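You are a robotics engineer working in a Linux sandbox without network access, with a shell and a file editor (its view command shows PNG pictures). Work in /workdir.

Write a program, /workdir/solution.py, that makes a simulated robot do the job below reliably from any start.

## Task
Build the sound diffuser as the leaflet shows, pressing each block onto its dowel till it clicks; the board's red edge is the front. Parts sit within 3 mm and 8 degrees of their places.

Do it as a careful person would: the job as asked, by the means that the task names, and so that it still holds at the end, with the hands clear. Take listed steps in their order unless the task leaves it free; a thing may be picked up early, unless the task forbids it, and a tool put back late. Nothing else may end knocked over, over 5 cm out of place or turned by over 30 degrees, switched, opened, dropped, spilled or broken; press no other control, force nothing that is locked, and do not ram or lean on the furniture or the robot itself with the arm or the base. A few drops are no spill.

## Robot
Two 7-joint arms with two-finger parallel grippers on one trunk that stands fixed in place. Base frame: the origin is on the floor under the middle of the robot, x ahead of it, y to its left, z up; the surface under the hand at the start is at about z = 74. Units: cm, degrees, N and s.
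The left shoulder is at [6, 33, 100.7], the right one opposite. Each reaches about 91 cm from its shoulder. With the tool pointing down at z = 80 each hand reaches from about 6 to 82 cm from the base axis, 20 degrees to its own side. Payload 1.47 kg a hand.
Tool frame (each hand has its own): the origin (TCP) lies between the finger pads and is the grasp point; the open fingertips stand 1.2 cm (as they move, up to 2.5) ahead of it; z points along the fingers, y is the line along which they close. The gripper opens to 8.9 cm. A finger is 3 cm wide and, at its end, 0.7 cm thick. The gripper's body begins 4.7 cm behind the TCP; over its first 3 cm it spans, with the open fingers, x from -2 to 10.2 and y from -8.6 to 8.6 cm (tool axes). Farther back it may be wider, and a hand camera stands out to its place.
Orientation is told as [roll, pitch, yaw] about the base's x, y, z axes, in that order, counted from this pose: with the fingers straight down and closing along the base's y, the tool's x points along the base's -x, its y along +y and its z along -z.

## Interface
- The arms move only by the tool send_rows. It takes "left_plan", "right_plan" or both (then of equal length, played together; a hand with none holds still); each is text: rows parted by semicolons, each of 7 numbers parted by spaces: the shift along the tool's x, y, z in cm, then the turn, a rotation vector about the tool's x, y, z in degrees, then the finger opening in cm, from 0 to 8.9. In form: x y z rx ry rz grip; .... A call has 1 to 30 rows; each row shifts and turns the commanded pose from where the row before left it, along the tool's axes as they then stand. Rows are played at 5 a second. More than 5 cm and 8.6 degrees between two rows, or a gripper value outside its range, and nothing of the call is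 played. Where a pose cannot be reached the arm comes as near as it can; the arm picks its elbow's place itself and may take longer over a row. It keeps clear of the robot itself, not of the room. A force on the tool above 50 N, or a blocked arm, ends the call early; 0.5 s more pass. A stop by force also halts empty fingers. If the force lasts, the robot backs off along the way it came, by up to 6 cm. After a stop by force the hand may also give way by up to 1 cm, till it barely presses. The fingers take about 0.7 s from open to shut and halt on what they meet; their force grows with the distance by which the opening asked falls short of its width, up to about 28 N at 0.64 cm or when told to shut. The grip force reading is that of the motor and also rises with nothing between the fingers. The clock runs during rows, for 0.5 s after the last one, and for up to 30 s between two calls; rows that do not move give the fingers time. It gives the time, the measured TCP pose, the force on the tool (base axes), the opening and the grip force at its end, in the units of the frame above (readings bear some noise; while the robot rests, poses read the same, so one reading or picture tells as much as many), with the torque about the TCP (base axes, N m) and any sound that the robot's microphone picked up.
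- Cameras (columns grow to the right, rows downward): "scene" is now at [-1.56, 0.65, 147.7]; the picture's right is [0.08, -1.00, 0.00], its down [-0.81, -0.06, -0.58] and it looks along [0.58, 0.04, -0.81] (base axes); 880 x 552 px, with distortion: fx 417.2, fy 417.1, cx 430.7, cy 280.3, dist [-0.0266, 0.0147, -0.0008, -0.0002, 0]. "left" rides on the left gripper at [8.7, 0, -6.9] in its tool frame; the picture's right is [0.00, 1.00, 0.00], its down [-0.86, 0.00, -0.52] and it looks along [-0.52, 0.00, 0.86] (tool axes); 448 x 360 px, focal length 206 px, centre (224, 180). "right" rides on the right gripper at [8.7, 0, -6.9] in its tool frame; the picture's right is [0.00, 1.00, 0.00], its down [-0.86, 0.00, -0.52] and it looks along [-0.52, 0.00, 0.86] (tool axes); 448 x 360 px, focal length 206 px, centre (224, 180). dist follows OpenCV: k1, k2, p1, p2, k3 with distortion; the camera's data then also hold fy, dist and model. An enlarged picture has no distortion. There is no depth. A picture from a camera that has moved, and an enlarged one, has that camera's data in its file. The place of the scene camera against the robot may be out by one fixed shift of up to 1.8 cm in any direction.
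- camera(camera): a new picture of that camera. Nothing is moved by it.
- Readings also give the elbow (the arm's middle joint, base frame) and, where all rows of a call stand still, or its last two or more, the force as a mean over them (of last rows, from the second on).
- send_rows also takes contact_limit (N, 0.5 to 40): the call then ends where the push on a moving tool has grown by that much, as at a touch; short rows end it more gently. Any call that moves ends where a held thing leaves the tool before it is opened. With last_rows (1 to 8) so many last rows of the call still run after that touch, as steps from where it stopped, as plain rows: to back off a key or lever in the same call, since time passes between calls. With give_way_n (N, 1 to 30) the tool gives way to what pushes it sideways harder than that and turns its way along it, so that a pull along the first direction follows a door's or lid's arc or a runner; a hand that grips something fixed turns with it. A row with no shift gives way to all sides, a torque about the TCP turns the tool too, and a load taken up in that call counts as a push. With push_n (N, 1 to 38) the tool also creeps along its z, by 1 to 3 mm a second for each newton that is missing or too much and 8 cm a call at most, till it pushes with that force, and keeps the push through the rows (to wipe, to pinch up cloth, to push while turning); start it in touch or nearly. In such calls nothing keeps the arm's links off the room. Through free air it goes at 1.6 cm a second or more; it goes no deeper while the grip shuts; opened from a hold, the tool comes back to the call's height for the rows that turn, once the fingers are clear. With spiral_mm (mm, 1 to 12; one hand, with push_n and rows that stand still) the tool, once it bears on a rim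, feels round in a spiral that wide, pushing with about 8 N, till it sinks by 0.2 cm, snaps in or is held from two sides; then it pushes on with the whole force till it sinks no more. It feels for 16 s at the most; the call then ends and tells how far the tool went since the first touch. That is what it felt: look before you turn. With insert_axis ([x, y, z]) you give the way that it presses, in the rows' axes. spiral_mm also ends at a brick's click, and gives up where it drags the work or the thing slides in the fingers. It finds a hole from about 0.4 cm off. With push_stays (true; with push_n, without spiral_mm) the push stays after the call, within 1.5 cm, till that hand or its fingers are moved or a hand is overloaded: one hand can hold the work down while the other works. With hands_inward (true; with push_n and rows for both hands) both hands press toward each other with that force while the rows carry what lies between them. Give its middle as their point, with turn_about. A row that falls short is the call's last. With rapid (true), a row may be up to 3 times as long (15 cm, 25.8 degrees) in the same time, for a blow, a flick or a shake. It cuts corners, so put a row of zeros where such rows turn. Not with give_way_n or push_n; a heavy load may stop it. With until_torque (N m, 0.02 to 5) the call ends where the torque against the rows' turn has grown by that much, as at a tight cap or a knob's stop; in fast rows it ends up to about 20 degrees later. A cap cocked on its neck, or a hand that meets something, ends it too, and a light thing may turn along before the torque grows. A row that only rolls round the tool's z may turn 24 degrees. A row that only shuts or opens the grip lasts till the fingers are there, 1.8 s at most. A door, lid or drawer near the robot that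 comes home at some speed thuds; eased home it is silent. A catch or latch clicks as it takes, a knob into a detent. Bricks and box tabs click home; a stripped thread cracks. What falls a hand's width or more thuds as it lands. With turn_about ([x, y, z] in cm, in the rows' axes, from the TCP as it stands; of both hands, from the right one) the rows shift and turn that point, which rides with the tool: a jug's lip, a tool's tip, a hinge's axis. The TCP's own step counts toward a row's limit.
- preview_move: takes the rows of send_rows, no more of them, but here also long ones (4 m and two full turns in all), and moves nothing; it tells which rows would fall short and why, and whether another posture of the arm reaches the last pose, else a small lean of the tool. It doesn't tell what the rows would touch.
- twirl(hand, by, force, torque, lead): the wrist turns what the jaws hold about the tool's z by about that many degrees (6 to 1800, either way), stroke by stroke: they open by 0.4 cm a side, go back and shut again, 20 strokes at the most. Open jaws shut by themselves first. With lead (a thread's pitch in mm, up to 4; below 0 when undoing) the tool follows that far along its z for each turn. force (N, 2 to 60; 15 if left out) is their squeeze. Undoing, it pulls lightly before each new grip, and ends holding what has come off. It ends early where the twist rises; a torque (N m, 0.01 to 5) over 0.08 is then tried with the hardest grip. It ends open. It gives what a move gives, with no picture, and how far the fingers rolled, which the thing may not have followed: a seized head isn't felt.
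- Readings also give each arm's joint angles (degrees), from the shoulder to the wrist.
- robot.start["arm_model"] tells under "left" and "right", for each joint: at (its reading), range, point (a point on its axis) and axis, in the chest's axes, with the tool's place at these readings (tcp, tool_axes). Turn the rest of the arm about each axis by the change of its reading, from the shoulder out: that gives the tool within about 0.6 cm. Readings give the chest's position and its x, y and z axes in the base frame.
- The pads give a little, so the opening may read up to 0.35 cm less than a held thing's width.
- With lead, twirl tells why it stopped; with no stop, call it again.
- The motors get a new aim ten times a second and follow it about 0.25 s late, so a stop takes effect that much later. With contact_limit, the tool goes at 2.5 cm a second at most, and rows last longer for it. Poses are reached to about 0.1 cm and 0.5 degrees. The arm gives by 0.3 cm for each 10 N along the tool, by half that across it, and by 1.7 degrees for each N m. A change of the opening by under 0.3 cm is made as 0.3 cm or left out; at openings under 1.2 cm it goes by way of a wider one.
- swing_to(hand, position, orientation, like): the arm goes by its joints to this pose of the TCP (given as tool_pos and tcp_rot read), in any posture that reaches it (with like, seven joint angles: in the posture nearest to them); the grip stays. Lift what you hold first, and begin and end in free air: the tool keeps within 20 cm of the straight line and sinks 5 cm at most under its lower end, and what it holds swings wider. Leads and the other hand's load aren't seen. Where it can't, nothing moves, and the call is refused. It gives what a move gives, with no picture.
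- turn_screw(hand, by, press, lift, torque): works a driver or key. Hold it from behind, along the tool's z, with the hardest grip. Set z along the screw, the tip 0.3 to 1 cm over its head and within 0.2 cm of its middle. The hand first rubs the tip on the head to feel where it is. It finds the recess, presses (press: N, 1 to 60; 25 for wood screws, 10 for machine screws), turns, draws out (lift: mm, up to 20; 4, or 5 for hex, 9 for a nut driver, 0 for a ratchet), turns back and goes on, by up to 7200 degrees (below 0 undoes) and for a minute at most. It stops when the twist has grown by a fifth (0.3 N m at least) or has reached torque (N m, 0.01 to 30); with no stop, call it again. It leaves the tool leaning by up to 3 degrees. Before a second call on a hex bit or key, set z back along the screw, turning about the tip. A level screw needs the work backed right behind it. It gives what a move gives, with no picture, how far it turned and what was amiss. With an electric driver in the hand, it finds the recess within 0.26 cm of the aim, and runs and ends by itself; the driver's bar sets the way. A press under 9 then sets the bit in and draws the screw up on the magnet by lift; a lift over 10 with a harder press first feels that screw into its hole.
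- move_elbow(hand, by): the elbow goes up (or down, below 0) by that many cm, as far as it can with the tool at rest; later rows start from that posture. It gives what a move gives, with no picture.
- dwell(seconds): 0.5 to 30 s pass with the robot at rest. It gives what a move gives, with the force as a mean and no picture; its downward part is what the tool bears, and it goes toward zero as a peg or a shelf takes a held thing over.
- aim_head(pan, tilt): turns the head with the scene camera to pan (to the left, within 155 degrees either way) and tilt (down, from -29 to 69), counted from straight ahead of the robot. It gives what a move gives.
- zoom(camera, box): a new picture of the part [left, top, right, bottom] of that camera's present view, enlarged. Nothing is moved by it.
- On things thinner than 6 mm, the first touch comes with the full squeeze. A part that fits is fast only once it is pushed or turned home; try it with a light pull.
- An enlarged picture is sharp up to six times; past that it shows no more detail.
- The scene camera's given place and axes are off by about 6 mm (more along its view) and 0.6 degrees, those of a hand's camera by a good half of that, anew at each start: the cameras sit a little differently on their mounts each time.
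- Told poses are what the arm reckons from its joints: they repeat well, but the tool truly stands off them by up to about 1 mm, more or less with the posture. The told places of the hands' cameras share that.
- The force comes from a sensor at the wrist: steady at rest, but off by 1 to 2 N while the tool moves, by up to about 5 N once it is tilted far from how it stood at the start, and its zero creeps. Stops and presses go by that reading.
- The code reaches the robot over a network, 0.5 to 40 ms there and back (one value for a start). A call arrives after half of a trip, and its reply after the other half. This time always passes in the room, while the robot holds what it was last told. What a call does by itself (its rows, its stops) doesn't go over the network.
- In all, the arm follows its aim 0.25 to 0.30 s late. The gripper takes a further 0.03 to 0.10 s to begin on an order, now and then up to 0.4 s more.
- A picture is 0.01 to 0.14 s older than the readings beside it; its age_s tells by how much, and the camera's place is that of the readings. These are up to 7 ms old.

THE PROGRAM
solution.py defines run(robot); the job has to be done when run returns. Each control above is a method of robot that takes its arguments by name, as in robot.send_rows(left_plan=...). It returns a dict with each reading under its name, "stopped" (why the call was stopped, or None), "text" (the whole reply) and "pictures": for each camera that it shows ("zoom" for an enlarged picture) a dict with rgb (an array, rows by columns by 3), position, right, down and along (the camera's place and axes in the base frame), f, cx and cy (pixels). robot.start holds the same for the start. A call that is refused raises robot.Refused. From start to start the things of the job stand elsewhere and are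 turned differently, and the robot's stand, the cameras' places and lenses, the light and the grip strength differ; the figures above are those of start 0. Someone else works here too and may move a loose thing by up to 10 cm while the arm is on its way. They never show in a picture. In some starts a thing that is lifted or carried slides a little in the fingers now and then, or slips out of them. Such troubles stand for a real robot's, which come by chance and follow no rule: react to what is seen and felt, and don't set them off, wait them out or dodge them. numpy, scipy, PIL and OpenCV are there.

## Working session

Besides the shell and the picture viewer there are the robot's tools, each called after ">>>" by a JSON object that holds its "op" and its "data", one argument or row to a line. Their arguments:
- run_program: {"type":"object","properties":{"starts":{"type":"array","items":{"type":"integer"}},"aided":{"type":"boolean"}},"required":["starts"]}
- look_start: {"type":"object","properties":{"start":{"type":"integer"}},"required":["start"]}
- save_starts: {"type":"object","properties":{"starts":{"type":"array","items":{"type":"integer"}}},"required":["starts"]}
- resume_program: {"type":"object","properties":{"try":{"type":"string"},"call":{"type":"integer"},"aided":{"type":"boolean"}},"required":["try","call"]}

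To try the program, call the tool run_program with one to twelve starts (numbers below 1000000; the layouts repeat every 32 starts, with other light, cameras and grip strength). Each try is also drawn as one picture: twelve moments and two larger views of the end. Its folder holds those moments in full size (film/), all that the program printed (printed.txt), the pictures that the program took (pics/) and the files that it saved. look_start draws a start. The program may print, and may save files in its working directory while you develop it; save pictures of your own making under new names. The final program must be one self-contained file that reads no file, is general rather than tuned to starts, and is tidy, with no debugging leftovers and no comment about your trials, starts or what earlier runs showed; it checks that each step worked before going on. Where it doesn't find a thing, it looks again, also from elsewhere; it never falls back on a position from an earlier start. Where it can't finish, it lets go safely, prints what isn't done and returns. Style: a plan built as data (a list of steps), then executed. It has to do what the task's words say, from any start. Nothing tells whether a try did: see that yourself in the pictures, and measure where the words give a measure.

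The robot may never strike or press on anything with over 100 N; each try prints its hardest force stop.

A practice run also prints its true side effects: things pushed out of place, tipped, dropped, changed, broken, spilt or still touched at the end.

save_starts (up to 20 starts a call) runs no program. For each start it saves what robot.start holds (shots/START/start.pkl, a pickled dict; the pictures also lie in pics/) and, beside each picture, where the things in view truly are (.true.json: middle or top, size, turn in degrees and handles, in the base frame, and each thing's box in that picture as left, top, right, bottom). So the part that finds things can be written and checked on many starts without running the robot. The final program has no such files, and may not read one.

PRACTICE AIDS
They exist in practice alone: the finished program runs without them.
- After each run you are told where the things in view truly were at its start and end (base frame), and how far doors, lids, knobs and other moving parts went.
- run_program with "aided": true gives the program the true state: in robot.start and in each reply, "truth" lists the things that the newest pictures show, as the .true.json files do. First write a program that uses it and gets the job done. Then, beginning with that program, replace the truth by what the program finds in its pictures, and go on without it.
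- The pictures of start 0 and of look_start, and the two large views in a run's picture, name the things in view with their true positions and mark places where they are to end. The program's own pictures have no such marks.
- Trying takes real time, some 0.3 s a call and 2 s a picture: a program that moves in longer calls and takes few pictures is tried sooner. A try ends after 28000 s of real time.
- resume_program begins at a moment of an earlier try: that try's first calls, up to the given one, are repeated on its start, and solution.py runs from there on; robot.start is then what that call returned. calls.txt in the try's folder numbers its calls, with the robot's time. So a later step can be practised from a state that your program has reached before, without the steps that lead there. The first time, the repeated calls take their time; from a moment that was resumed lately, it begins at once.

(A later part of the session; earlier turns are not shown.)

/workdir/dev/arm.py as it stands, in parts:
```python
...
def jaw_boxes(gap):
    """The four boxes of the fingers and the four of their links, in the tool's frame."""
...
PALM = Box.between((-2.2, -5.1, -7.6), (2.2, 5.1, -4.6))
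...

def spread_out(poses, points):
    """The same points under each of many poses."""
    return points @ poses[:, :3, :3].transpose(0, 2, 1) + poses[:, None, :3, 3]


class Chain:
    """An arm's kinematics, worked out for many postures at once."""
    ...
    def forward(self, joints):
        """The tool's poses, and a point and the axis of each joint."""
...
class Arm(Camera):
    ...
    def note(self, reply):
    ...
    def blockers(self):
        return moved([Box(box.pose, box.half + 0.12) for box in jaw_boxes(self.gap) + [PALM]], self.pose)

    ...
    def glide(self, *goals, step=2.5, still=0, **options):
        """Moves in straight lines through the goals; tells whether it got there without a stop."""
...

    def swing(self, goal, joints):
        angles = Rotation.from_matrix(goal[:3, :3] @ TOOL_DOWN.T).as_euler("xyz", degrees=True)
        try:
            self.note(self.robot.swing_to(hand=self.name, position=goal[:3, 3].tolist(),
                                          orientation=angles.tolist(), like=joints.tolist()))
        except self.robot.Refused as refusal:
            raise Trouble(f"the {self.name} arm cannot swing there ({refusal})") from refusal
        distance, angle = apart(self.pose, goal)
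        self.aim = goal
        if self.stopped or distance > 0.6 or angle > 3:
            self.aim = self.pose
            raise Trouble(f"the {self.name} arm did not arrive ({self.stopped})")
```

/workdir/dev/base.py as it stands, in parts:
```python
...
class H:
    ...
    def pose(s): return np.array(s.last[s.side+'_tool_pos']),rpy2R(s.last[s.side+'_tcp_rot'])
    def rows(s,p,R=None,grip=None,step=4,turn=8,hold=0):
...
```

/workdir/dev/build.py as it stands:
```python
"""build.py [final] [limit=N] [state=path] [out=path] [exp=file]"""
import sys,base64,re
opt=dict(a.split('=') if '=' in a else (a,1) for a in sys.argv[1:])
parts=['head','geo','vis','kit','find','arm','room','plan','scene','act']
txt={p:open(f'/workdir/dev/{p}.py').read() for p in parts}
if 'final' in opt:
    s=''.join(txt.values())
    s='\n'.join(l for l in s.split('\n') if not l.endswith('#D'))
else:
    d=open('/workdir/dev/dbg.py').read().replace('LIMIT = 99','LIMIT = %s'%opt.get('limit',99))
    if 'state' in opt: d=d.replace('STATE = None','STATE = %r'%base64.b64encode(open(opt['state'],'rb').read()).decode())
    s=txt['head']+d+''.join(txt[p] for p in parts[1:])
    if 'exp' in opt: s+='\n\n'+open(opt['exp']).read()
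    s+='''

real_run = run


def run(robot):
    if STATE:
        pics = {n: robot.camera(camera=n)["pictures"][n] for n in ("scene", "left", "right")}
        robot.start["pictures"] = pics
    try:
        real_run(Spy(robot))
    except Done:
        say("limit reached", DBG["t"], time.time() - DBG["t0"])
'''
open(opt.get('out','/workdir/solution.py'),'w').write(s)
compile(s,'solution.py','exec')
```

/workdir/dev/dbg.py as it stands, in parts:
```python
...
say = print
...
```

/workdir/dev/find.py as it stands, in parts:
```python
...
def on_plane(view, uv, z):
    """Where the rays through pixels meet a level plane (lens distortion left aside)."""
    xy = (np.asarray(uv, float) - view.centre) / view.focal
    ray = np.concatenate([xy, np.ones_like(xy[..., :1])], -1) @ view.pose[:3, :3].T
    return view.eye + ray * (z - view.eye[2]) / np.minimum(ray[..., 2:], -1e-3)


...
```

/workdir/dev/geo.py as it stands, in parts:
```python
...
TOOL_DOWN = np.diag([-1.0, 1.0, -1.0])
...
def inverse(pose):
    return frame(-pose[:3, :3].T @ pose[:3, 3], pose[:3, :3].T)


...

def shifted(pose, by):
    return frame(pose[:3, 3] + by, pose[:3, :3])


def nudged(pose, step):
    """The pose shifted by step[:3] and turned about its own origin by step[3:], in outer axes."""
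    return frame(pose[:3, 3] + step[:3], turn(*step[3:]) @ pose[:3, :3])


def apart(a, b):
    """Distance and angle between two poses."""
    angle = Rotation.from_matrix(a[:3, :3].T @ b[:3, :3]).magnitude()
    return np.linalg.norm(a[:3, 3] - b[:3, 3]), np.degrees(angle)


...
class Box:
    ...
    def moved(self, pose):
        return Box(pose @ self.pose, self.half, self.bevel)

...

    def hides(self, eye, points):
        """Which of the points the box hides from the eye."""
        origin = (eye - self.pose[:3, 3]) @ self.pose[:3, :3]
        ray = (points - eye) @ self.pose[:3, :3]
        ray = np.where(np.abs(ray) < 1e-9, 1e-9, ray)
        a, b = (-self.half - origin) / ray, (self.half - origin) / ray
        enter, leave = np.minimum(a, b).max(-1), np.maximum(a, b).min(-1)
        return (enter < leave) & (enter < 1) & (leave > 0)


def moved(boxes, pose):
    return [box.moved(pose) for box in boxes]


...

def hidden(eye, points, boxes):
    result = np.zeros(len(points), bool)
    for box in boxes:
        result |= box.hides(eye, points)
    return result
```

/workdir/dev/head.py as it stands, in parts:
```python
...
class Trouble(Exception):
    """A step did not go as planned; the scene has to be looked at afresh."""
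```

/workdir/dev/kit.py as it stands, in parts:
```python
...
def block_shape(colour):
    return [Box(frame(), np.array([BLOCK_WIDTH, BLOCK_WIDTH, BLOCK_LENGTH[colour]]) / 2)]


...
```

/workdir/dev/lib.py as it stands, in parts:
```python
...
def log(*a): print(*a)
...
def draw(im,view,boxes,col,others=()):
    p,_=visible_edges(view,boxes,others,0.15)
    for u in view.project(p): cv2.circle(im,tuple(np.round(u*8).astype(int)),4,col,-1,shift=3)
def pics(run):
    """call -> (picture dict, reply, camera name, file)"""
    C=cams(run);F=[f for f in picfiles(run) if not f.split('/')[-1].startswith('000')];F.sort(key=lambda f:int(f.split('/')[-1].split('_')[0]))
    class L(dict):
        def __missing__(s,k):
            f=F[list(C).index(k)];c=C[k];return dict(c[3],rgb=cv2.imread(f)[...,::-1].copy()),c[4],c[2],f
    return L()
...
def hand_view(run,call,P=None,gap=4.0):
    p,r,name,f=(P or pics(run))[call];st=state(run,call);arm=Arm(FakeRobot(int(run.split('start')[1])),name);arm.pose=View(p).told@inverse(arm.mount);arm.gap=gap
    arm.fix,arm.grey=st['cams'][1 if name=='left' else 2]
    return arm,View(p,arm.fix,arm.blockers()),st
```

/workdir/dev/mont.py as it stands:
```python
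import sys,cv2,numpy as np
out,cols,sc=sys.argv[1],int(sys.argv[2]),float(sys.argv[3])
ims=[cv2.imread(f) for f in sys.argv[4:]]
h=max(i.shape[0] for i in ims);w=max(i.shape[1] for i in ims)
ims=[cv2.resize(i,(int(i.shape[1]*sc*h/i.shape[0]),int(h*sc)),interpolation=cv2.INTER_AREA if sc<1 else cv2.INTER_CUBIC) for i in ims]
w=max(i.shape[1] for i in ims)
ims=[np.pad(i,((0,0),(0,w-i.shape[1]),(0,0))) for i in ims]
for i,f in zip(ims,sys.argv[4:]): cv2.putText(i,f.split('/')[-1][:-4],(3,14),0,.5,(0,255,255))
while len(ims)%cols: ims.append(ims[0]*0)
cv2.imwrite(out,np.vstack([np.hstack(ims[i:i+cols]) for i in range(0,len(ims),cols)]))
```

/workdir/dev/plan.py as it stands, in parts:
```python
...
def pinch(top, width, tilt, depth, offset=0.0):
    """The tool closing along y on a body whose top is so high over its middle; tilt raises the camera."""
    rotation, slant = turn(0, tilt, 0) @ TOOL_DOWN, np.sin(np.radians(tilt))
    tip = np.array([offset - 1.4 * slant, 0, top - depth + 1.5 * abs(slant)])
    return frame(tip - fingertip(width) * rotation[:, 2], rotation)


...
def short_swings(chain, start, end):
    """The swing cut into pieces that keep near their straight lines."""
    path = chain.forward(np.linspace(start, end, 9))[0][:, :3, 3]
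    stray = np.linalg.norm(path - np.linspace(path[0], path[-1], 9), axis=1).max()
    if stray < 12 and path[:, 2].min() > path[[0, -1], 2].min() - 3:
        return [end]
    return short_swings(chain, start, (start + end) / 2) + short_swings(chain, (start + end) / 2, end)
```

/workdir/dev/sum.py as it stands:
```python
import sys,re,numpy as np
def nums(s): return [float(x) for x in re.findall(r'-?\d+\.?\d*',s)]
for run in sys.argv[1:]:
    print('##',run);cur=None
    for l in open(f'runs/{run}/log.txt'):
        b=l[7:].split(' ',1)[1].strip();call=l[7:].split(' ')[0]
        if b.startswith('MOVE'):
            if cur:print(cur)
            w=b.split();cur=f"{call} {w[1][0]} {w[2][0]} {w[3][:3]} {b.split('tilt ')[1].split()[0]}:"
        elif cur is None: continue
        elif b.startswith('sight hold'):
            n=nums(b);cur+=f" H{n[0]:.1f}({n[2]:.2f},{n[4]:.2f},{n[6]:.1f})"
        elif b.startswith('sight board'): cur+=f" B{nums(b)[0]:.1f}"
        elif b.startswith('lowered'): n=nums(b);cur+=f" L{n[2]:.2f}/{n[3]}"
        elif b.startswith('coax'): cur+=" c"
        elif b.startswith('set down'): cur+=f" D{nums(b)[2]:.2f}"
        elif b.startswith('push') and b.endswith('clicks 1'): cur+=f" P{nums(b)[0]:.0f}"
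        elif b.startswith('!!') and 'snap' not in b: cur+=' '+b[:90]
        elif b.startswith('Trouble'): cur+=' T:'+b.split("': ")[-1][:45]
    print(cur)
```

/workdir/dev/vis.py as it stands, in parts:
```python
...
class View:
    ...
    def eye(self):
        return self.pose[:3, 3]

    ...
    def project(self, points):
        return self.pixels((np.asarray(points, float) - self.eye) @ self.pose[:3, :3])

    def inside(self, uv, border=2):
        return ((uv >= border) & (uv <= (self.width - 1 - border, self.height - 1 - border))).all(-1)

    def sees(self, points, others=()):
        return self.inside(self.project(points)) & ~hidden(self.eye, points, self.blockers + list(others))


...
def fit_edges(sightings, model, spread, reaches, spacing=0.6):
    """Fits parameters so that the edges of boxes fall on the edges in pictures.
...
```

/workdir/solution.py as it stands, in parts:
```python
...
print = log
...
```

>>> {"op": "resume_program", "data": {
  "try": "013_start31",
  "call": 311
}}

```text
start 31: the program ran to its end; ended at 425 s after 31 calls; force stops 0; side effects: sky block6 is still touched; picture: runs/015_start31/film.png
truly, at the start (base frame, cm): diffuser board middle [70.8, -1.7, 75.5], turned -101.0 degrees; cream diffuser block middle [50.3, 43.2, 75.2], turned -136.0 degrees; cream diffuser block middle [50.6, 32.9, 75.2], turned -156.0 degrees; cream diffuser block middle [68.0, 41.2, 75.2], turned -100.0 degrees; cream diffuser block middle [61.7, 16.6, 75.2], turned 77.0 degrees; cream diffuser block middle [48.9, 22.0, 75.2], turned 79.0 degrees; orange diffuser block middle [87.6, -27.7, 76.0], turned 120.0 degrees; orange diffuser block middle [49.7, -13.0, 76.0], turned -104.0 degrees; orange diffuser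 block middle [75.5, -26.3, 76.0], turned -60.0 degrees; orange diffuser block middle [70.3, -55.4, 76.0], turned 74.0 degrees; teal diffuser block middle [78.2, 28.0, 76.0], turned 14.0 degrees; teal diffuser block middle [54.8, 2.8, 76.0], turned 97.0 degrees; teal diffuser block middle [69.8, 18.6, 76.0], turned -60.0 degrees; teal diffuser block middle [61.9, 31.1, 76.0], turned -48.0 degrees; teal diffuser block middle [49.2, 12.3, 76.0], turned 33.0 degrees; blue diffuser block middle [57.0, -20.4, 76.0], turned 20.0 degrees
truly, at the end (base frame, cm): diffuser board middle [70.4, -1.6, 75.5], turned -102.0 degrees; cream diffuser block middle [71.6, -6.1, 77.1], turned -102.0 degrees; cream diffuser block middle [66.0, 7.8, 77.2], turned -13.0 degrees; cream diffuser block middle [64.3, -0.3, 77.1], turned 77.0 degrees; cream diffuser block middle [66.7, -9.3, 77.1], turned 79.0 degrees; cream diffuser block middle [77.4, 1.2, 77.1], turned 169.0 degrees; orange diffuser block middle [87.6, -27.7, 76.0], turned 120.0 degrees; orange diffuser block middle [43.5, -13.0, 86.7], turned -180.0 degrees; orange diffuser block middle [75.5, -26.3, 76.0], turned -60.0 degrees; orange diffuser block middle [70.3, -55.4, 76.0], turned 74.0 degrees; teal diffuser block middle [78.2, 28.0, 76.0], turned 14.0 degrees; teal diffuser block middle [54.8, 2.8, 76.0], turned 97.0 degrees; teal diffuser block middle [69.8, 18.6, 76.0], turned -60.0 degrees; teal diffuser block middle [61.9, 31.1, 76.0], turned -48.0 degrees; teal diffuser block middle [49.2, 12.3, 76.0], turned 33.0 degrees; blue diffuser block middle [57.0, -20.4, 76.0], turned 20.0 degrees
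1 [ 52.  44.   2.  69. -24.  79. -26.] [ 49.6  -11.39  87.4 ] tilt -25 True [ 52.  44.   2.  69. -24.  80. -26.] True
2 [ 55.  42.   2.  76. -34.  78.  -1.] [ 49.5  -10.03  87.04] tilt -35 True [ 55.  42.   1.  76. -34.  77.  -1.] True
3 [ 58.  40.   1.  83. -45.  76.  23.] [49.32 -9.27 87.09] tilt -44 True [ 58.  40.   1.  83. -45.  76.  23.] True
4 [ 61.  38.   1.  90. -55.  74.  48.] [48.9  -9.15 87.36] tilt 53 True [ 61.  38.   1.  90. -55.  74.  48.] True
5 [ 64.  36.   1.  97. -66.  72.  72.] [48.08 -9.62 87.65] tilt 60 True [ 64.  35.  -0.  97. -66.  72.  73.] True
6 [ 67.  33.   0. 104. -76.  71.  97.] [ 46.72 -10.55  87.78] tilt 67 True [ 66.  33.   0. 104. -76.  71.  97.] True
7 [ 69.  31.  -0. 111. -86.  69. 121.] [ 44.71 -11.76  87.6 ] tilt 72 True [ 70.  31.  -2. 111. -86.  68. 121.] True
8 [ 72.  29.  -1. 118. -97.  67. 146.] [ 42. -13.  87.] tilt 75 False [ 48.  46.   4.  62. -15.  81. -49.] False
step 1 True [ 52.  44.   2.  69. -24.  79. -25.]
step 2 True [ 55.  42.   2.  76. -34.  78.  -1.]
step 3 True [ 58.  40.   1.  83. -44.  76.  23.]
step 4 True [ 61.  38.   1.  90. -55.  75.  48.]
step 5 True [ 64.  36.   0.  97. -65.  72.  72.]
step 6 True [ 66.  33.   0. 104. -76.  71.  97.]
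step 7 True [ 70.  31.  -1. 111. -87.  69. 122.]
step 8 True [ 72.  29.  -1. 118. -97.  67. 146.]
[ 72.  29.  -1. 118. -97.  67. 146.]
True [ 79.  29.  -8. 118. -95.  64. 146.] [0.02 0.34] 16.0
```

```bash
cd /workdir && grep -n -B8 -A8 "left the" runs/013_start8/log.txt | cut -c1-220; python dev/sum.py 013_start8 013_start0 | cut -c1-200
```

```text
482-1221.7 #1028   survey {'c': 0, 'o': 0, 't': 0, 'b': 2} missing []
483-1221.7 #1028 MOVE left blue lay from [43.28 18.   76.  ] to [49.5 23.  76. ] tilt 0/0 cost 1.1 open 5.7 cert 3.0
484-1229.2 #1031   sight block share 1.00 n 53 moved [0.49 0.26 0.01] 1.1
485-1229.2 #1031    hole blue end -1 contrast 4.4 w 3
486-1241.2 #1037   sight hold share 1.00 n 84 moved [-0.   -0.03  0.05] [-0.02 -0.16  0.02]
487-1245.1 #1040   set down at [ 0.04 -0.05 -0.01] F [-0.5  0.3  0.4]
488-1247.0 #1042 MOVE left blue stand from [49.5 23.  76. ] to [49.5 23.  79. ] tilt 45/-45 cost 2.0 open 5.7 cert 9.0
489-1251.2 #1046   sight block share 1.00 n 44 moved [ 0.03 -0.08 -0.  ] 0.2
490:1260.5 #1051    !! ['stopped (left hand): the held thing left the tool; the commanded pose is now the measured one'] stopped (left hand): the held thing left the tool; the commanded pose is now the measured one
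491-1263.4 #1052 checkpoint 17
492-1263.4 #1055   track board share 0.79 moved [0.32 0.15]
493-1263.4 #1055   survey {'c': 0, 'o': 0, 't': 0, 'b': 2} missing []
494-1268.9 #1059    hole blue end -1 contrast 2.9 w 3
495-1268.9 #1059 MOVE left blue stand from [50.93 22.14 76.  ] to [51. 23. 79.] tilt 45/-45 cost 2.0 open 5.7 cert 6.0
496-1278.9 #1064   sight block share 1.00 n 44 moved [0.44 0.03 0.  ] 0.6
497-1290.1 #1071   sight hold share 1.00 n 36 moved [-0.17 -0.    0.09] [-0.   -0.54 -0.  ]
498-1294.3 #1074   set down at [ 0.01 -0.06  0.03] F [-2.1  0.4  1.5]
## 013_start8
#80 l c ins 0/0: H0.8(0.02,0.03,0.1) B0.7 H0.9(-0.03,-0.02,1.1) B0.8 L0.86/1.2 c L0.07/1.2 P10
#112 l c ins 0/-0: H0.9(0.00,0.00,-0.8) B0.8 H0.9(-0.02,0.00,-0.2) B0.8 L0.86/1.2 c L0.07/1.2 P10
#144 l c ins 0/0: H1.0(-0.10,-0.00,-1.0) B0.8 H0.9(0.01,0.02,-0.1) B0.9 L0.10/2.5 P20
#183 l c ins 0/-0: H1.0(-0.16,0.01,-0.6) B0.8 H0.9(-0.03,0.01,-0.5) B0.9 L0.06/1.2 P20
#222 l c ins 0/-0: H0.9(-0.05,0.04,-0.9) B0.9 H0.9(-0.04,0.01,-0.2) B0.9 L0.85/1.2 c c c L0.02/1.2 P20
#269 l o sta 60/-30: H1.0(-0.07,0.04,-0.6) D0.02
#285 r o ins 0/0: H0.8(-0.18,0.09,0.8) B0.7 H0.9(-0.01,-0.01,0.2) B0.7 L0.90/2.5 c L0.04/2.5 P20
#326 r o sta -30/60: H1.0(-0.04,-0.14,0.3) D0.16
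#343 r o ins 0/-0: H1.0(-0.06,0.22,0.4) B0.8 H1.0(-0.03,0.07,0.1) B0.8 L0.73/2.5 c L-0.05/2.5 P20
#385 r o sta -30/60: H1.0(-0.04,-0.03,0.8) H1.0(0.05,-0.01,-0.6) D0.04
#409 r o ins 0/-0: H1.0(-0.05,0.07,0.8) B0.8 H1.0(0.01,0.00,-0.7) B0.8 L0.81/5.0 c c L-0.02/5.0 P20
#450 r o sta -30/60: H0.8(-0.04,-0.06,0.5) H0.9(0.00,-0.03,1.0) H1.0(-0.10,0.10,-1.1) D0.13
#476 r o ins 0/-0: H1.0(0.07,-0.03,0.4) B0.8 H1.0(0.03,-0.05,0.1) B0.8 L0.99/2.5 c L0.13/2.5 P20
#515 l t sta -30/60: H0.5(0.13,0.74,-3.2) H0.6(1.03,1.62,-4.9) H0.9(-0.13,0.22,-0.8) H0.9(-0.05,0.04,-0.4) D-0.04
#539 l t ins 0/0:
#547 l t ins 0/0: H1.0(-0.14,0.02,0.3) B0.7 H1.0(0.05,0.01,-0.3) B0.7 L0.02/5.0 P16
#585 l t sta -30/60: H0.9(-0.07,0.01,-0.1) H0.9(-0.02,-0.01,0.1) H0.9(-0.02,-0.02,-0.2) H0.9(-0.00,0.01,0.2) H0.9(0.01,0.01,0.2) H0.9(0.00,0.01,0.2) H0.9(-0.34,0.19,-0.7) D0.11
#616 l t ins 0/-0: H1.0(-0.14,0.00,0.2) B0.8 H1.0(-0.03,0.01,0.5) B0.8 L-0.07/5.0 P10
#644 l t sta 45/-45: H1.0(-0.06,-0.01,0.5) H1.0(0.00,0.02,0.1) H1.0(0.02,-0.01,0.1) D-0.02
#668 l t sta -15/75: H1.0(-0.05,0.05,0.3) H1.0(0.00,0.01,0.0) H1.0(-0.01,-0.00,0.0) H1.0(-0.25,0.31,0.0) D0.04
#695 l t ins 0/-0: H1.0(-0.05,0.02,-0.3) B0.9 H1.0(-0.04,0.01,0.0) B0.9 L0.17/5.0 P20
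#733 l t sta -15/75: H0.9(0.03,0.05,0.3) H0.9(-0.01,0.02,-0.2) H0.9(-0.01,-0.01,0.1) H1.0(-0.05,0.01,0.1) D-0.03
#759 l t ins 0/-0: H1.0(-0.15,-0.02,-0.2) B0.8 H1.0(-0.01,0.03,0.2) B0.8 L-0.06/5.0 P16
#796 l t sta -30/60: H1.0(-0.01,0.02,0.9) H1.0(-0.01,0.02,0.2) H1.0(-0.00,0.01,0.0) H1.0(-0.00,0.04,-0.1) D-0.03
#822 l t ins 0/-0: H0.9(-0.05,-0.01,-0.4) B0.8 H1.0(-0.05,0.01,0.1) B0.8 L0.73/7.5 c c L-0.11/7.5 P16
#865 r b sta 45/-45: H0.8(0.04,0.01,-13.5) D0.36
#882 r b ins 0/-0: H1.0(-0.03,0.08,-0.1) B0.7 H1.0(0.01,-0.01,0.2) B0.7 L0.63/5.0 c L-0.10/5.0 P12
#919 r b sta -30/60: H1.0(0.06,-0.04,0.3) D0.03
#934 r b ins 0/-0: H1.0(-0.04,0.10,-0.0) B0.7 H1.0(0.05,0.01,0.1) B0.7 L-0.18/7.5 P12
#970 r b sta 45/-45: H1.0(-0.05,0.15,-0.4) D-0.04
#986 r b ins 12/12: H0.7(-0.08,0.01,0.2) B0.7 H0.9(-0.03,0.02,0.1) B0.7 L0.71/10.0 c c c L-0.18/10.0 P12
#1028 l b lay 0/0: H1.0(-0.00,0.05,-0.2) D-0.01
#1042 l b sta 45/-45: !! ['stopped (left hand): the held thing left the tool; the commanded pose is now the meas
#1059 l b sta 45/-45: H1.0(-0.17,0.09,-0.5) D0.03
#1076 l b ins 0/0: H1.0(0.02,0.01,-0.0) B0.7 H1.0(0.04,-0.01,0.2) B0.7 L0.49/10.0 c c c c H1.0(0.11,0.49,1.1) B0.7 L-0.02/10.0 P10
#1119 r b lay 15/15: H1.0(-0.07,0.05,0.2) D-0.04
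#1135 r b sta 45/-45: H1.0(-0.13,0.00,0.3) D-0.02
#1151 r b ins 0/-0: H1.0(-0.13,0.09,0.2) B0.7 H0.9(-0.00,-0.02,-0.0) B0.8 L-0.12/10.0 P10
## 013_start0
#81 l c ins 12/12: H0.8(-0.08,0.13,-0.1) B0.7 H0.8(-0.05,0.02,0.1) B0.7 L0.86/1.2 c L0.05/1.2 P20
#121 l c ins 0/0: H0.9(-0.05,0.15,-1.0) B0.8 H0.8(-0.04,-0.01,-0.0) B0.8 L0.85/2.5 c L0.06/2.5 P10
#154 l c ins 0/0: H1.0(-0.13,0.12,-0.3) B0.8 H0.9(0.01,-0.08,-0.5) B0.8 L0.91/1.2 c L0.11/1.2 P20
#194 l c ins 0/-0: H0.9(-0.02,0.04,-1.2) B0.8 H0.9(-0.03,-0.02,0.1) B0.7 L0.11/1.2 P10
#224 l c ins 0/0: H0.9(-0.05,0.19,-0.8) B0.8 H0.9(0.05,-0.05,-0.5) B0.8 L0.07/1.2 P10
#257 r o sta -30/60: H0.7(-0.26,0.73,-1.1) H0.8(0.01,-0.36,3.1) H0.8(0.36,0.04,12.9) H0.8(0.09,-0.12,0.2) D0.24
#282 l o ins 0/-0: H0.9(-0.12,0.17,-1.1) B0.7 H0.9(0.01,-0.04,0.0) B0.8 L0.88/2.5 c L0.08/2.5 P16
#322 r o sta -15/75: H1.0(0.07,-0.03,0.6) D0.39
#339 l o ins 0/-0: H1.0(0.05,0.16,-0.2) B0.7 H1.0(-0.03,-0.02,0.1) B0.7 L0.02/2.5 P20
#378 r o sta -30/60: H1.0(0.02,0.04,0.9) H1.0(-0.03,-0.06,-0.0) D-0.03
#400 r o ins 0/0: H1.0(0.06,0.00,-0.2) B0.8 H1.0(-0.00,0.07,0.6) B0.8 L0.84/2.5 c L-0.02/2.5 P20
#441 r o sta -15/75: H1.0(-0.08,-0.01,0.7) D0.28
#458 l o ins 0/0: H1.0(-0.04,0.12,-0.5) B0.8 H0.9(0.03,-0.04,-0.1) B0.8 L0.78/5.0 c L-0.03/5.0 P16
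#500 l t sta -15/75: H1.0(-0.11,0.16,0.2) D-0.07
#517 l t ins 12/12: H0.9(-0.04,0.24,-0.3) B0.7 H0.8(-0.04,-0.01,0.4) B0.7 L0.69/5.0 c L-0.13/5.0 P10
#550 l t sta -30/60: H0.9(0.14,-0.08,1.7) H0.8(0.06,0.00,0.9) H0.9(0.02,0.02,0.4) H0.9(-0.01,0.02,0.2) H0.9(0.02,0.01,0.2) H1.0(-0.13,0.06,-1.9) D-0.11
#579 l t ins 12/12: H0.9(-0.01,0.26,-0.5) B0.7 H0.8(-0.04,0.02,0.2) B0.7 L0.72/5.0 c L-0.16/5.0 P16
#618 l t sta -30/60: H1.0(-0.03,0.07,-0.1) D-0.14
#634 l t ins 0/0: H1.0(-0.08,0.15,0.2) B0.8 H0.9(-0.00,-0.02,0.2) B0.7 L-0.04/5.0 P20
#674 l t sta 60/-30: H1.0(-0.05,0.14,-1.2) D-0.07
#692 l t ins 0/0: H0.9(-0.13,0.14,-0.4) B0.7 H0.9(0.05,-0.00,-0.3) B0.6 L0.69/7.5 c L0.21/7.5 P20
#732 l t sta -30/60: H1.0(-0.09,0.11,0.2) D-0.14
#747 l t ins 0/0: H0.9(-0.17,0.19,-0.2) B0.7 H0.9(-0.01,0.00,0.2) B0.7 L0.71/5.0 c L0.17/5.0 P16
#786 l b sta 45/-45: H1.0(-0.10,0.08,0.1) H1.0(0.02,0.00,-0.1) H1.0(0.00,-0.01,-0.1) H1.0(-0.00,0.00,0.2) H1.0(-0.11,0.10,-0.5) D-0.10
#817 l b ins 12/12: H0.9(-0.08,0.26,0.1) B0.7 H0.9(0.02,-0.00,0.2) B0.7 L0.61/7.5 c L-0.17/7.5 P16
#857 l b sta -30/60: H1.0(0.04,0.12,0.0) D-0.19
#873 l b ins 12/12: H0.9(-0.04,0.13,0.1) B0.7 H0.9(-0.02,0.03,0.1) B0.7 L-0.11/10.0 P10
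#905 r b sta 45/-45: H1.0(-0.13,0.02,-0.0) H1.0(-0.03,0.04,0.2) H1.0(0.08,0.16,0.3) D0.05
#929 r b ins -24/-24: H0.9(-0.17,0.03,1.2) B0.7 H0.9(0.03,-0.04,-0.1) B0.7 L0.06/5.0 P16
#966 r b sta 60/-30: H0.9(-0.13,0.04,-1.6) D0.06
#983 l b ins 0/-0: H0.9(-0.05,0.14,0.2) B0.8 H0.9(-0.04,0.02,0.1) B0.7 L0.66/10.0 c L-0.07/10.0 P24
#1026 r b sta 45/-45: H1.0(-0.07,0.09,-0.1) D0.09
#1042 r b ins 0/0: H1.0(-0.07,0.03,-0.2) B0.8 H1.0(-0.00,0.05,0.1) B0.8 L0.74/10.0 c L-0.06/10.0 P16
```

```bash
cd /workdir && python - <<'EOF'
import re
L=open('runs/013_start8/calls.txt').read().splitlines()
for l in L:
    t=float(l.split()[1])
    if 1246<t<1265: print(l)
EOF
ls runs/013_start8/film | head -3; tail -3 runs/013_start8/printed.txt | cut -c1-300; grep -c "cannot swing" runs/013_start*/printed.txt; grep -v "cannot swing" runs/013_start[08]/printed.txt | cut -c1-220
```

```text
1022 1246.1 s send_rows
1023 1247.0 s send_rows
1024 1248.5 s send_rows
1025 1250.3 s swing_to
1026 1251.2 s swing_to
1027 1251.2 s zoom
1028 1252.0 s send_rows
1029 1255.5 s send_rows
1030 1257.2 s send_rows
1031 1258.5 s send_rows
1032 1260.5 s swing_to
1033 1263.4 s swing_to
1034 1263.5 s camera
1035 1263.5 s zoom
1036 1263.5 s zoom
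1037 1264.1 s zoom
00_0s.png
01_58s.png
02_122s.png
Trouble with 'press a teal block on in column 2, row 1 from the front': the left arm cannot swing there (it found no way there; nothing moved).
Trouble with 'press a blue block on in column 4, row 2 from the front': the left arm did not arrive (stopped (left hand): the held thing left the tool; the commanded pose is now the measured one).
placed 19 sim 1446 real 1228
runs/013_start0/printed.txt:15
runs/013_start26/printed.txt:1
runs/013_start31/printed.txt:8
runs/013_start8/printed.txt:19
runs/013_start0/printed.txt:placed 19 sim 1351 real 1122
runs/013_start8/printed.txt:Trouble with 'press a teal block on in column 5, row 4 from the front': the teal block has shifted in the fingers.
runs/013_start8/printed.txt:Trouble with 'press a teal block on in column 5, row 4 from the front': the teal block is not where it was.
runs/013_start8/printed.txt:Trouble with 'press a teal block on in column 3, row 2 from the front': the teal block has shifted in the fingers.
runs/013_start8/printed.txt:Trouble with 'press a blue block on in column 4, row 2 from the front': the left arm did not arrive (stopped (left hand): the held thing left the tool; the commanded pose is now the measured o
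runs/013_start8/printed.txt:placed 19 sim 1446 real 1228
```

```bash
cd /workdir && grep -n "sight hold" runs/013_start26/log.txt | cut -c1-150 | head -8; grep -n "sight hold" runs/013_start0/log.txt | sed -n 11,14p | cut -c1-150;  grep "sight hold" runs/013_start8/log.txt | grep -E "#(52|53|87)" | cut -c1-150; cat > /tmp/a.py <<'EOF'
exec(open('/workdir/dev/lib.py').read())
fs=[]
for run,calls in (('013_start0',None),('013_start8',None),('013_start26',None)):
    P=pics(run)
    L=[int(l.split('#')[1].split()[0]) for l in open(f'runs/{run}/log.txt') if 'sight hold' in l]
    sel={'013_start0':L[10:14],'013_start8':[c for c in L if 515<c<535][:3]+[c for c in L if 865<c<882],'013_start26':L[:4]}[run]
    for c in sel: fs.append(P[c][3])
print(' '.join(fs))
EOF
python dev/mont.py v/m.png 4 0.45 $(python /tmp/a.py)
```

```text
39:  84.8 #95   sight hold share 0.77 n 34 moved [ 0.72 -0.01 -0.41] [ 0.   13.53 -0.  ]
41:  84.8 #96   sight hold share 0.75 n 33 moved [-0.04  0.01  0.01] [-0.01 -0.73  0.01]
42:  88.3 #99   sight hold share 0.68 n 30 moved [ 0.02 -0.   -0.  ] [-0.   -0.68  0.  ]
44:  91.0 #102   sight hold share 0.86 n 38 moved [-0.03 -0.    0.04] [-0.   -0.43  0.  ]
45:  92.3 #104   sight hold share 0.80 n 35 moved [ 0.05  0.   -0.02] [0.   0.51 0.  ]
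47:  94.8 #107   sight hold share 0.93 n 40 moved [-0.09 -0.    0.03] [ 0.   -1.11  0.01]
48:  96.4 #109   sight hold share 0.75 n 33 moved [ 0.02 -0.    0.06] [ 0.01 -0.09 -0.01]
50:  98.7 #112   sight hold share 0.75 n 33 moved [-0.   -0.   -0.04] [ 0.   -0.24 -0.01]
132: 288.9 #266   sight hold share 0.69 n 38 moved [-0.26 -0.02  0.73] [-0.02 -1.13 -0.02]
133: 288.9 #268   sight hold share 0.77 n 37 moved [ 0.01 -0.02 -0.36] [-0.02  3.12 -0.01]
134: 288.9 #270   sight hold share 0.81 n 29 moved [ 0.36 -0.01  0.04] [-0.01 12.88 -0.01]
135: 293.9 #272   sight hold share 0.84 n 32 moved [ 0.09  0.01 -0.12] [0.   0.22 0.02]
 605.7 #524   sight hold share 0.50 n 33 moved [0.13 0.01 0.74] [ 0.01 -3.25  0.01]
 611.0 #527   sight hold share 0.58 n 43 moved [ 1.03 -0.    1.62] [-0.01 -4.91  0.06]
 611.0 #528   sight hold share 0.89 n 68 moved [-0.13 -0.06  0.22] [-0.03 -0.75 -0.08]
 613.0 #530   sight hold share 0.88 n 67 moved [-0.05  0.01  0.04] [ 0.02 -0.41 -0.02]
1026.5 #877   sight hold share 0.77 n 23 moved [ 0.04 -0.01  0.01] [  0.   -13.49  -0.01]
```

View /workdir/v/m.png

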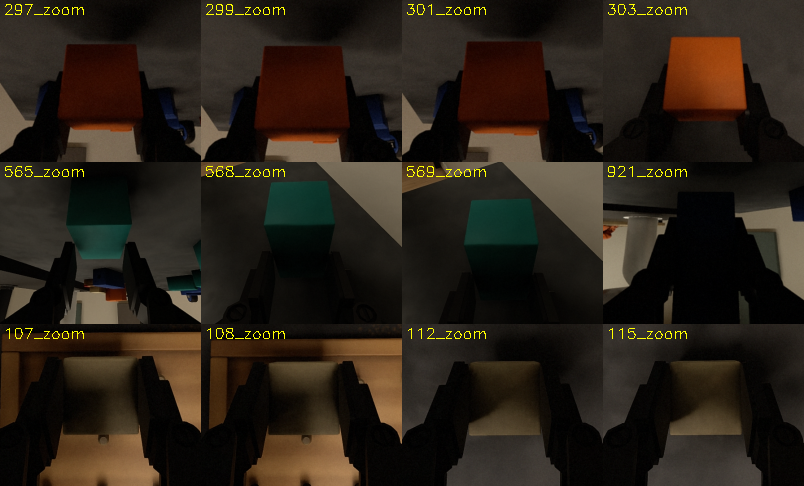

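```bash
cd /workdir && grep -n "MOVE" runs/013_start26/log.txt | cut -c1-150 | head -2; grep -h "finger_gap" -r runs/013_start26/pics/*.json | head -2; cat > /tmp/a.py <<'EOF'
exec(open('/workdir/dev/lib.py').read())
run='013_start26';P=pics(run)
ims=[]
for c in (95,107):
    arm,view,st=hand_view(run,c,P,3.95)
    view.blockers=moved([Box(b.pose,b.half+0.12) for b in jaw_boxes(4.3)+[PALM]],arm.pose)
    hold=pinch(1.25,4,35,1.5);shape=block_shape('cream')
    for ang in (0,13):
        start=nudged(inverse(hold),np.array([0.7*(ang>0),0,-0.4*(ang>0),0,ang,0]))
        x,share,count=fit_edges([(view,shape,())],lambda x:[(view.pose,arm.pose@nudged(start,x))],(0.4,0.1,0.4,0.5,5,0.5),(0.6,0.35,0.2,0.12,0.1),0.35)
        print(c,ang,x,share,count)
        im=np.clip(view.rgb[...,::-1].astype(float)**0.7*7,0,255).astype(np.uint8).copy()
        draw(im,view,moved(shape,arm.pose@nudged(start,x)),(0,255,0));ims.append(im)
cv2.imwrite('v/m.png',np.vstack([np.hstack(ims[:2]),np.hstack(ims[2:])]))
EOF
python /tmp/a.py
```

```text
36:  61.6 #83 MOVE left cream insert from [49.58  0.63 75.25] to [80.64  4.17 77.05] tilt 35/35 cost 3.4 open 5.7 cert 1.0
95 0 [ 0.06  0.01  0.1  -0.01 -0.08  0.01] 0.9 36
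95 13 [-0.01  0.02  0.11  0.   -1.69  0.  ] 0.5967741935483871 37
107 0 [ 0.07  0.    0.07  0.   -0.38 -0.  ] 0.825 33
107 13 [ 0.01 -0.    0.07  0.   -2.01  0.  ] 0.7258064516129032 45
```

View /workdir/v/m.png

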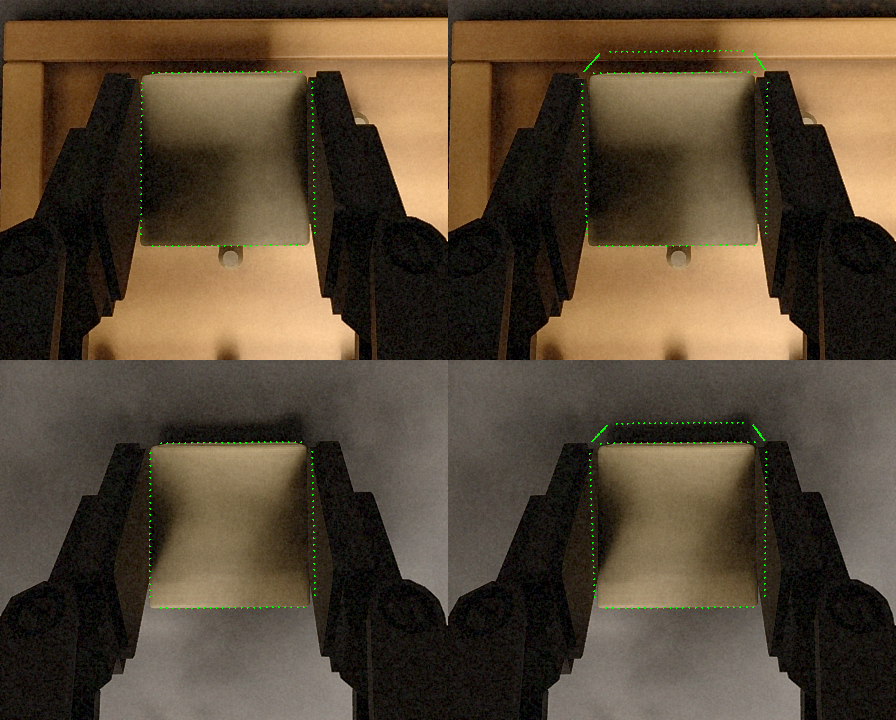

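```bash
cd /workdir
grep -h "sight block" runs/013_*/log.txt | awk '{print $6}' | sort -n | head -12 | tr '\n' ' '
python - <<'EOF'
import re
def sub(path, old, new, cnt=1):
    s=open(path).read()
    assert s.count(old)>=1,(path,old)
    open(path,'w').write(s.replace(old,new,cnt))
D='/workdir/dev/'
# geo
sub(D+'geo.py','''    def hides(self, eye, points):
        """Which of the points the box hides from the eye."""
        origin = (eye - self.pose[:3, 3]) @ self.pose[:3, :3]
        ray = (points - eye) @ self.pose[:3, :3]
        ray = np.where(np.abs(ray) < 1e-9, 1e-9, ray)
        a, b = (-self.half - origin) / ray, (self.half - origin) / ray
        enter, leave = np.minimum(a, b).max(-1), np.maximum(a, b).min(-1)
        return (enter < leave) & (enter < 1) & (leave > 0)

''','''
def hits(poses, half, eye, rays):
    """How many of its lengths each ray goes before it meets a box, for one pose of the box or for many."""
    origin = (eye - poses[..., None, :3, 3]) @ poses[..., :3, :3]
    ways = rays @ poses[..., :3, :3]
    ways = np.where(np.abs(ways) < 1e-9, 1e-9, ways)
    a, b = (-half - origin) / ways, (half - origin) / ways
    enter, leave = np.minimum(a, b).max(-1), np.maximum(a, b).min(-1)
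    return np.where((enter < leave) & (leave > 0), enter, np.inf)


def first_hits(boxes, eye, rays):
    return np.min([np.full(len(rays), np.inf)] + [hits(box.pose, box.half, eye, rays) for box in boxes], 0)

''')
s=open(D+'geo.py').read()
s=s[:s.index('def hidden(')]
s=s.replace('''def shifted(pose, by):''','''def spread_out(poses, points):
    """The same points under each of many poses."""
    return points @ poses[:, :3, :3].transpose(0, 2, 1) + poses[:, None, :3, 3]


def shifted(pose, by):''')
open(D+'geo.py','w').write(s)
sub(D+'arm.py','''def spread_out(poses, points):
    """The same points under each of many poses."""
    return points @ poses[:, :3, :3].transpose(0, 2, 1) + poses[:, None, :3, 3]


''','')
sub(D+'vis.py','''        return self.inside(self.project(points)) & ~hidden(self.eye, points, self.blockers + list(others))
''','''        free = first_hits(self.blockers + list(others), self.eye, points - self.eye) >= 1
        return self.inside(self.project(points)) & free

    def rays(self, uv):
        """The directions in which pixels look (lens distortion left aside)."""
        xy = (np.asarray(uv, float) - self.centre) / self.focal
        return np.concatenate([xy, np.ones_like(xy[..., :1])], -1) @ self.pose[:3, :3].T
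''')
sub(D+'find.py','''    """Where the rays through pixels meet a level plane (lens distortion left aside)."""
    xy = (np.asarray(uv, float) - view.centre) / view.focal
    ray = np.concatenate([xy, np.ones_like(xy[..., :1])], -1) @ view.pose[:3, :3].T
''','''    """Where the rays through pixels meet a level plane."""
    ray = view.rays(uv)
''')
# arm
sub(D+'arm.py','jaw_boxes(self.gap) + [PALM]]','jaw_boxes(self.gap + 0.3) + [PALM]]')
sub(D+'arm.py','''    def swing(self, goal, joints):
        angles = Rotation.from_matrix(goal[:3, :3] @ TOOL_DOWN.T).as_euler("xyz", degrees=True)
        try:
            self.note(self.robot.swing_to(hand=self.name, position=goal[:3, 3].tolist(),
                                          orientation=angles.tolist(), like=joints.tolist()))
        except self.robot.Refused as refusal:
            raise Trouble(f"the {self.name} arm cannot swing there ({refusal})") from refusal
''','''    def swing(self, goal, joints, halvings=3):
        """Moves by the joints; a swing that is refused is cut in two, and a short one is made by rows."""
        angles = Rotation.from_matrix(goal[:3, :3] @ TOOL_DOWN.T).as_euler("xyz", degrees=True)
        try:
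            self.note(self.robot.swing_to(hand=self.name, position=goal[:3, 3].tolist(),
                                          orientation=angles.tolist(), like=joints.tolist()))
        except self.robot.Refused as refusal:  #D
            log(f"   refused {halvings} {refusal} from {self.joints} to {joints} {self.pose[:3, 3]} {goal[:3, 3]} turn {apart(self.pose, goal)[1]:.0f}")  #D
        #F except self.robot.Refused:
            if halvings:
                middle = (self.joints + joints) / 2
                self.swing(self.chain.forward(middle[None])[0][0], middle, halvings - 1)
                self.swing(goal, joints, halvings - 1)
            else:
                self.glide(goal, contact_limit=10)
''')
sub(D+'plan.py','''    if stray < 12 and path[:, 2].min() > path[[0, -1], 2].min() - 3:''','''    if stray < 12 and path[:, 2].min() > path[[0, -1], 2].min() - 3 and np.abs(end - start).max() < 150:''')
sub(D+'build.py',"""    s='\\n'.join(l for l in s.split('\\n') if not l.endswith('#D'))""","""    s='\\n'.join(l for l in s.split('\\n') if not l.endswith('#D')).replace('#F ','')""")
EOF
```

```text
0.21 0.79 0.86 0.86 0.87 0.89 0.93 0.94 0.96 0.96 0.97 0.97 
```

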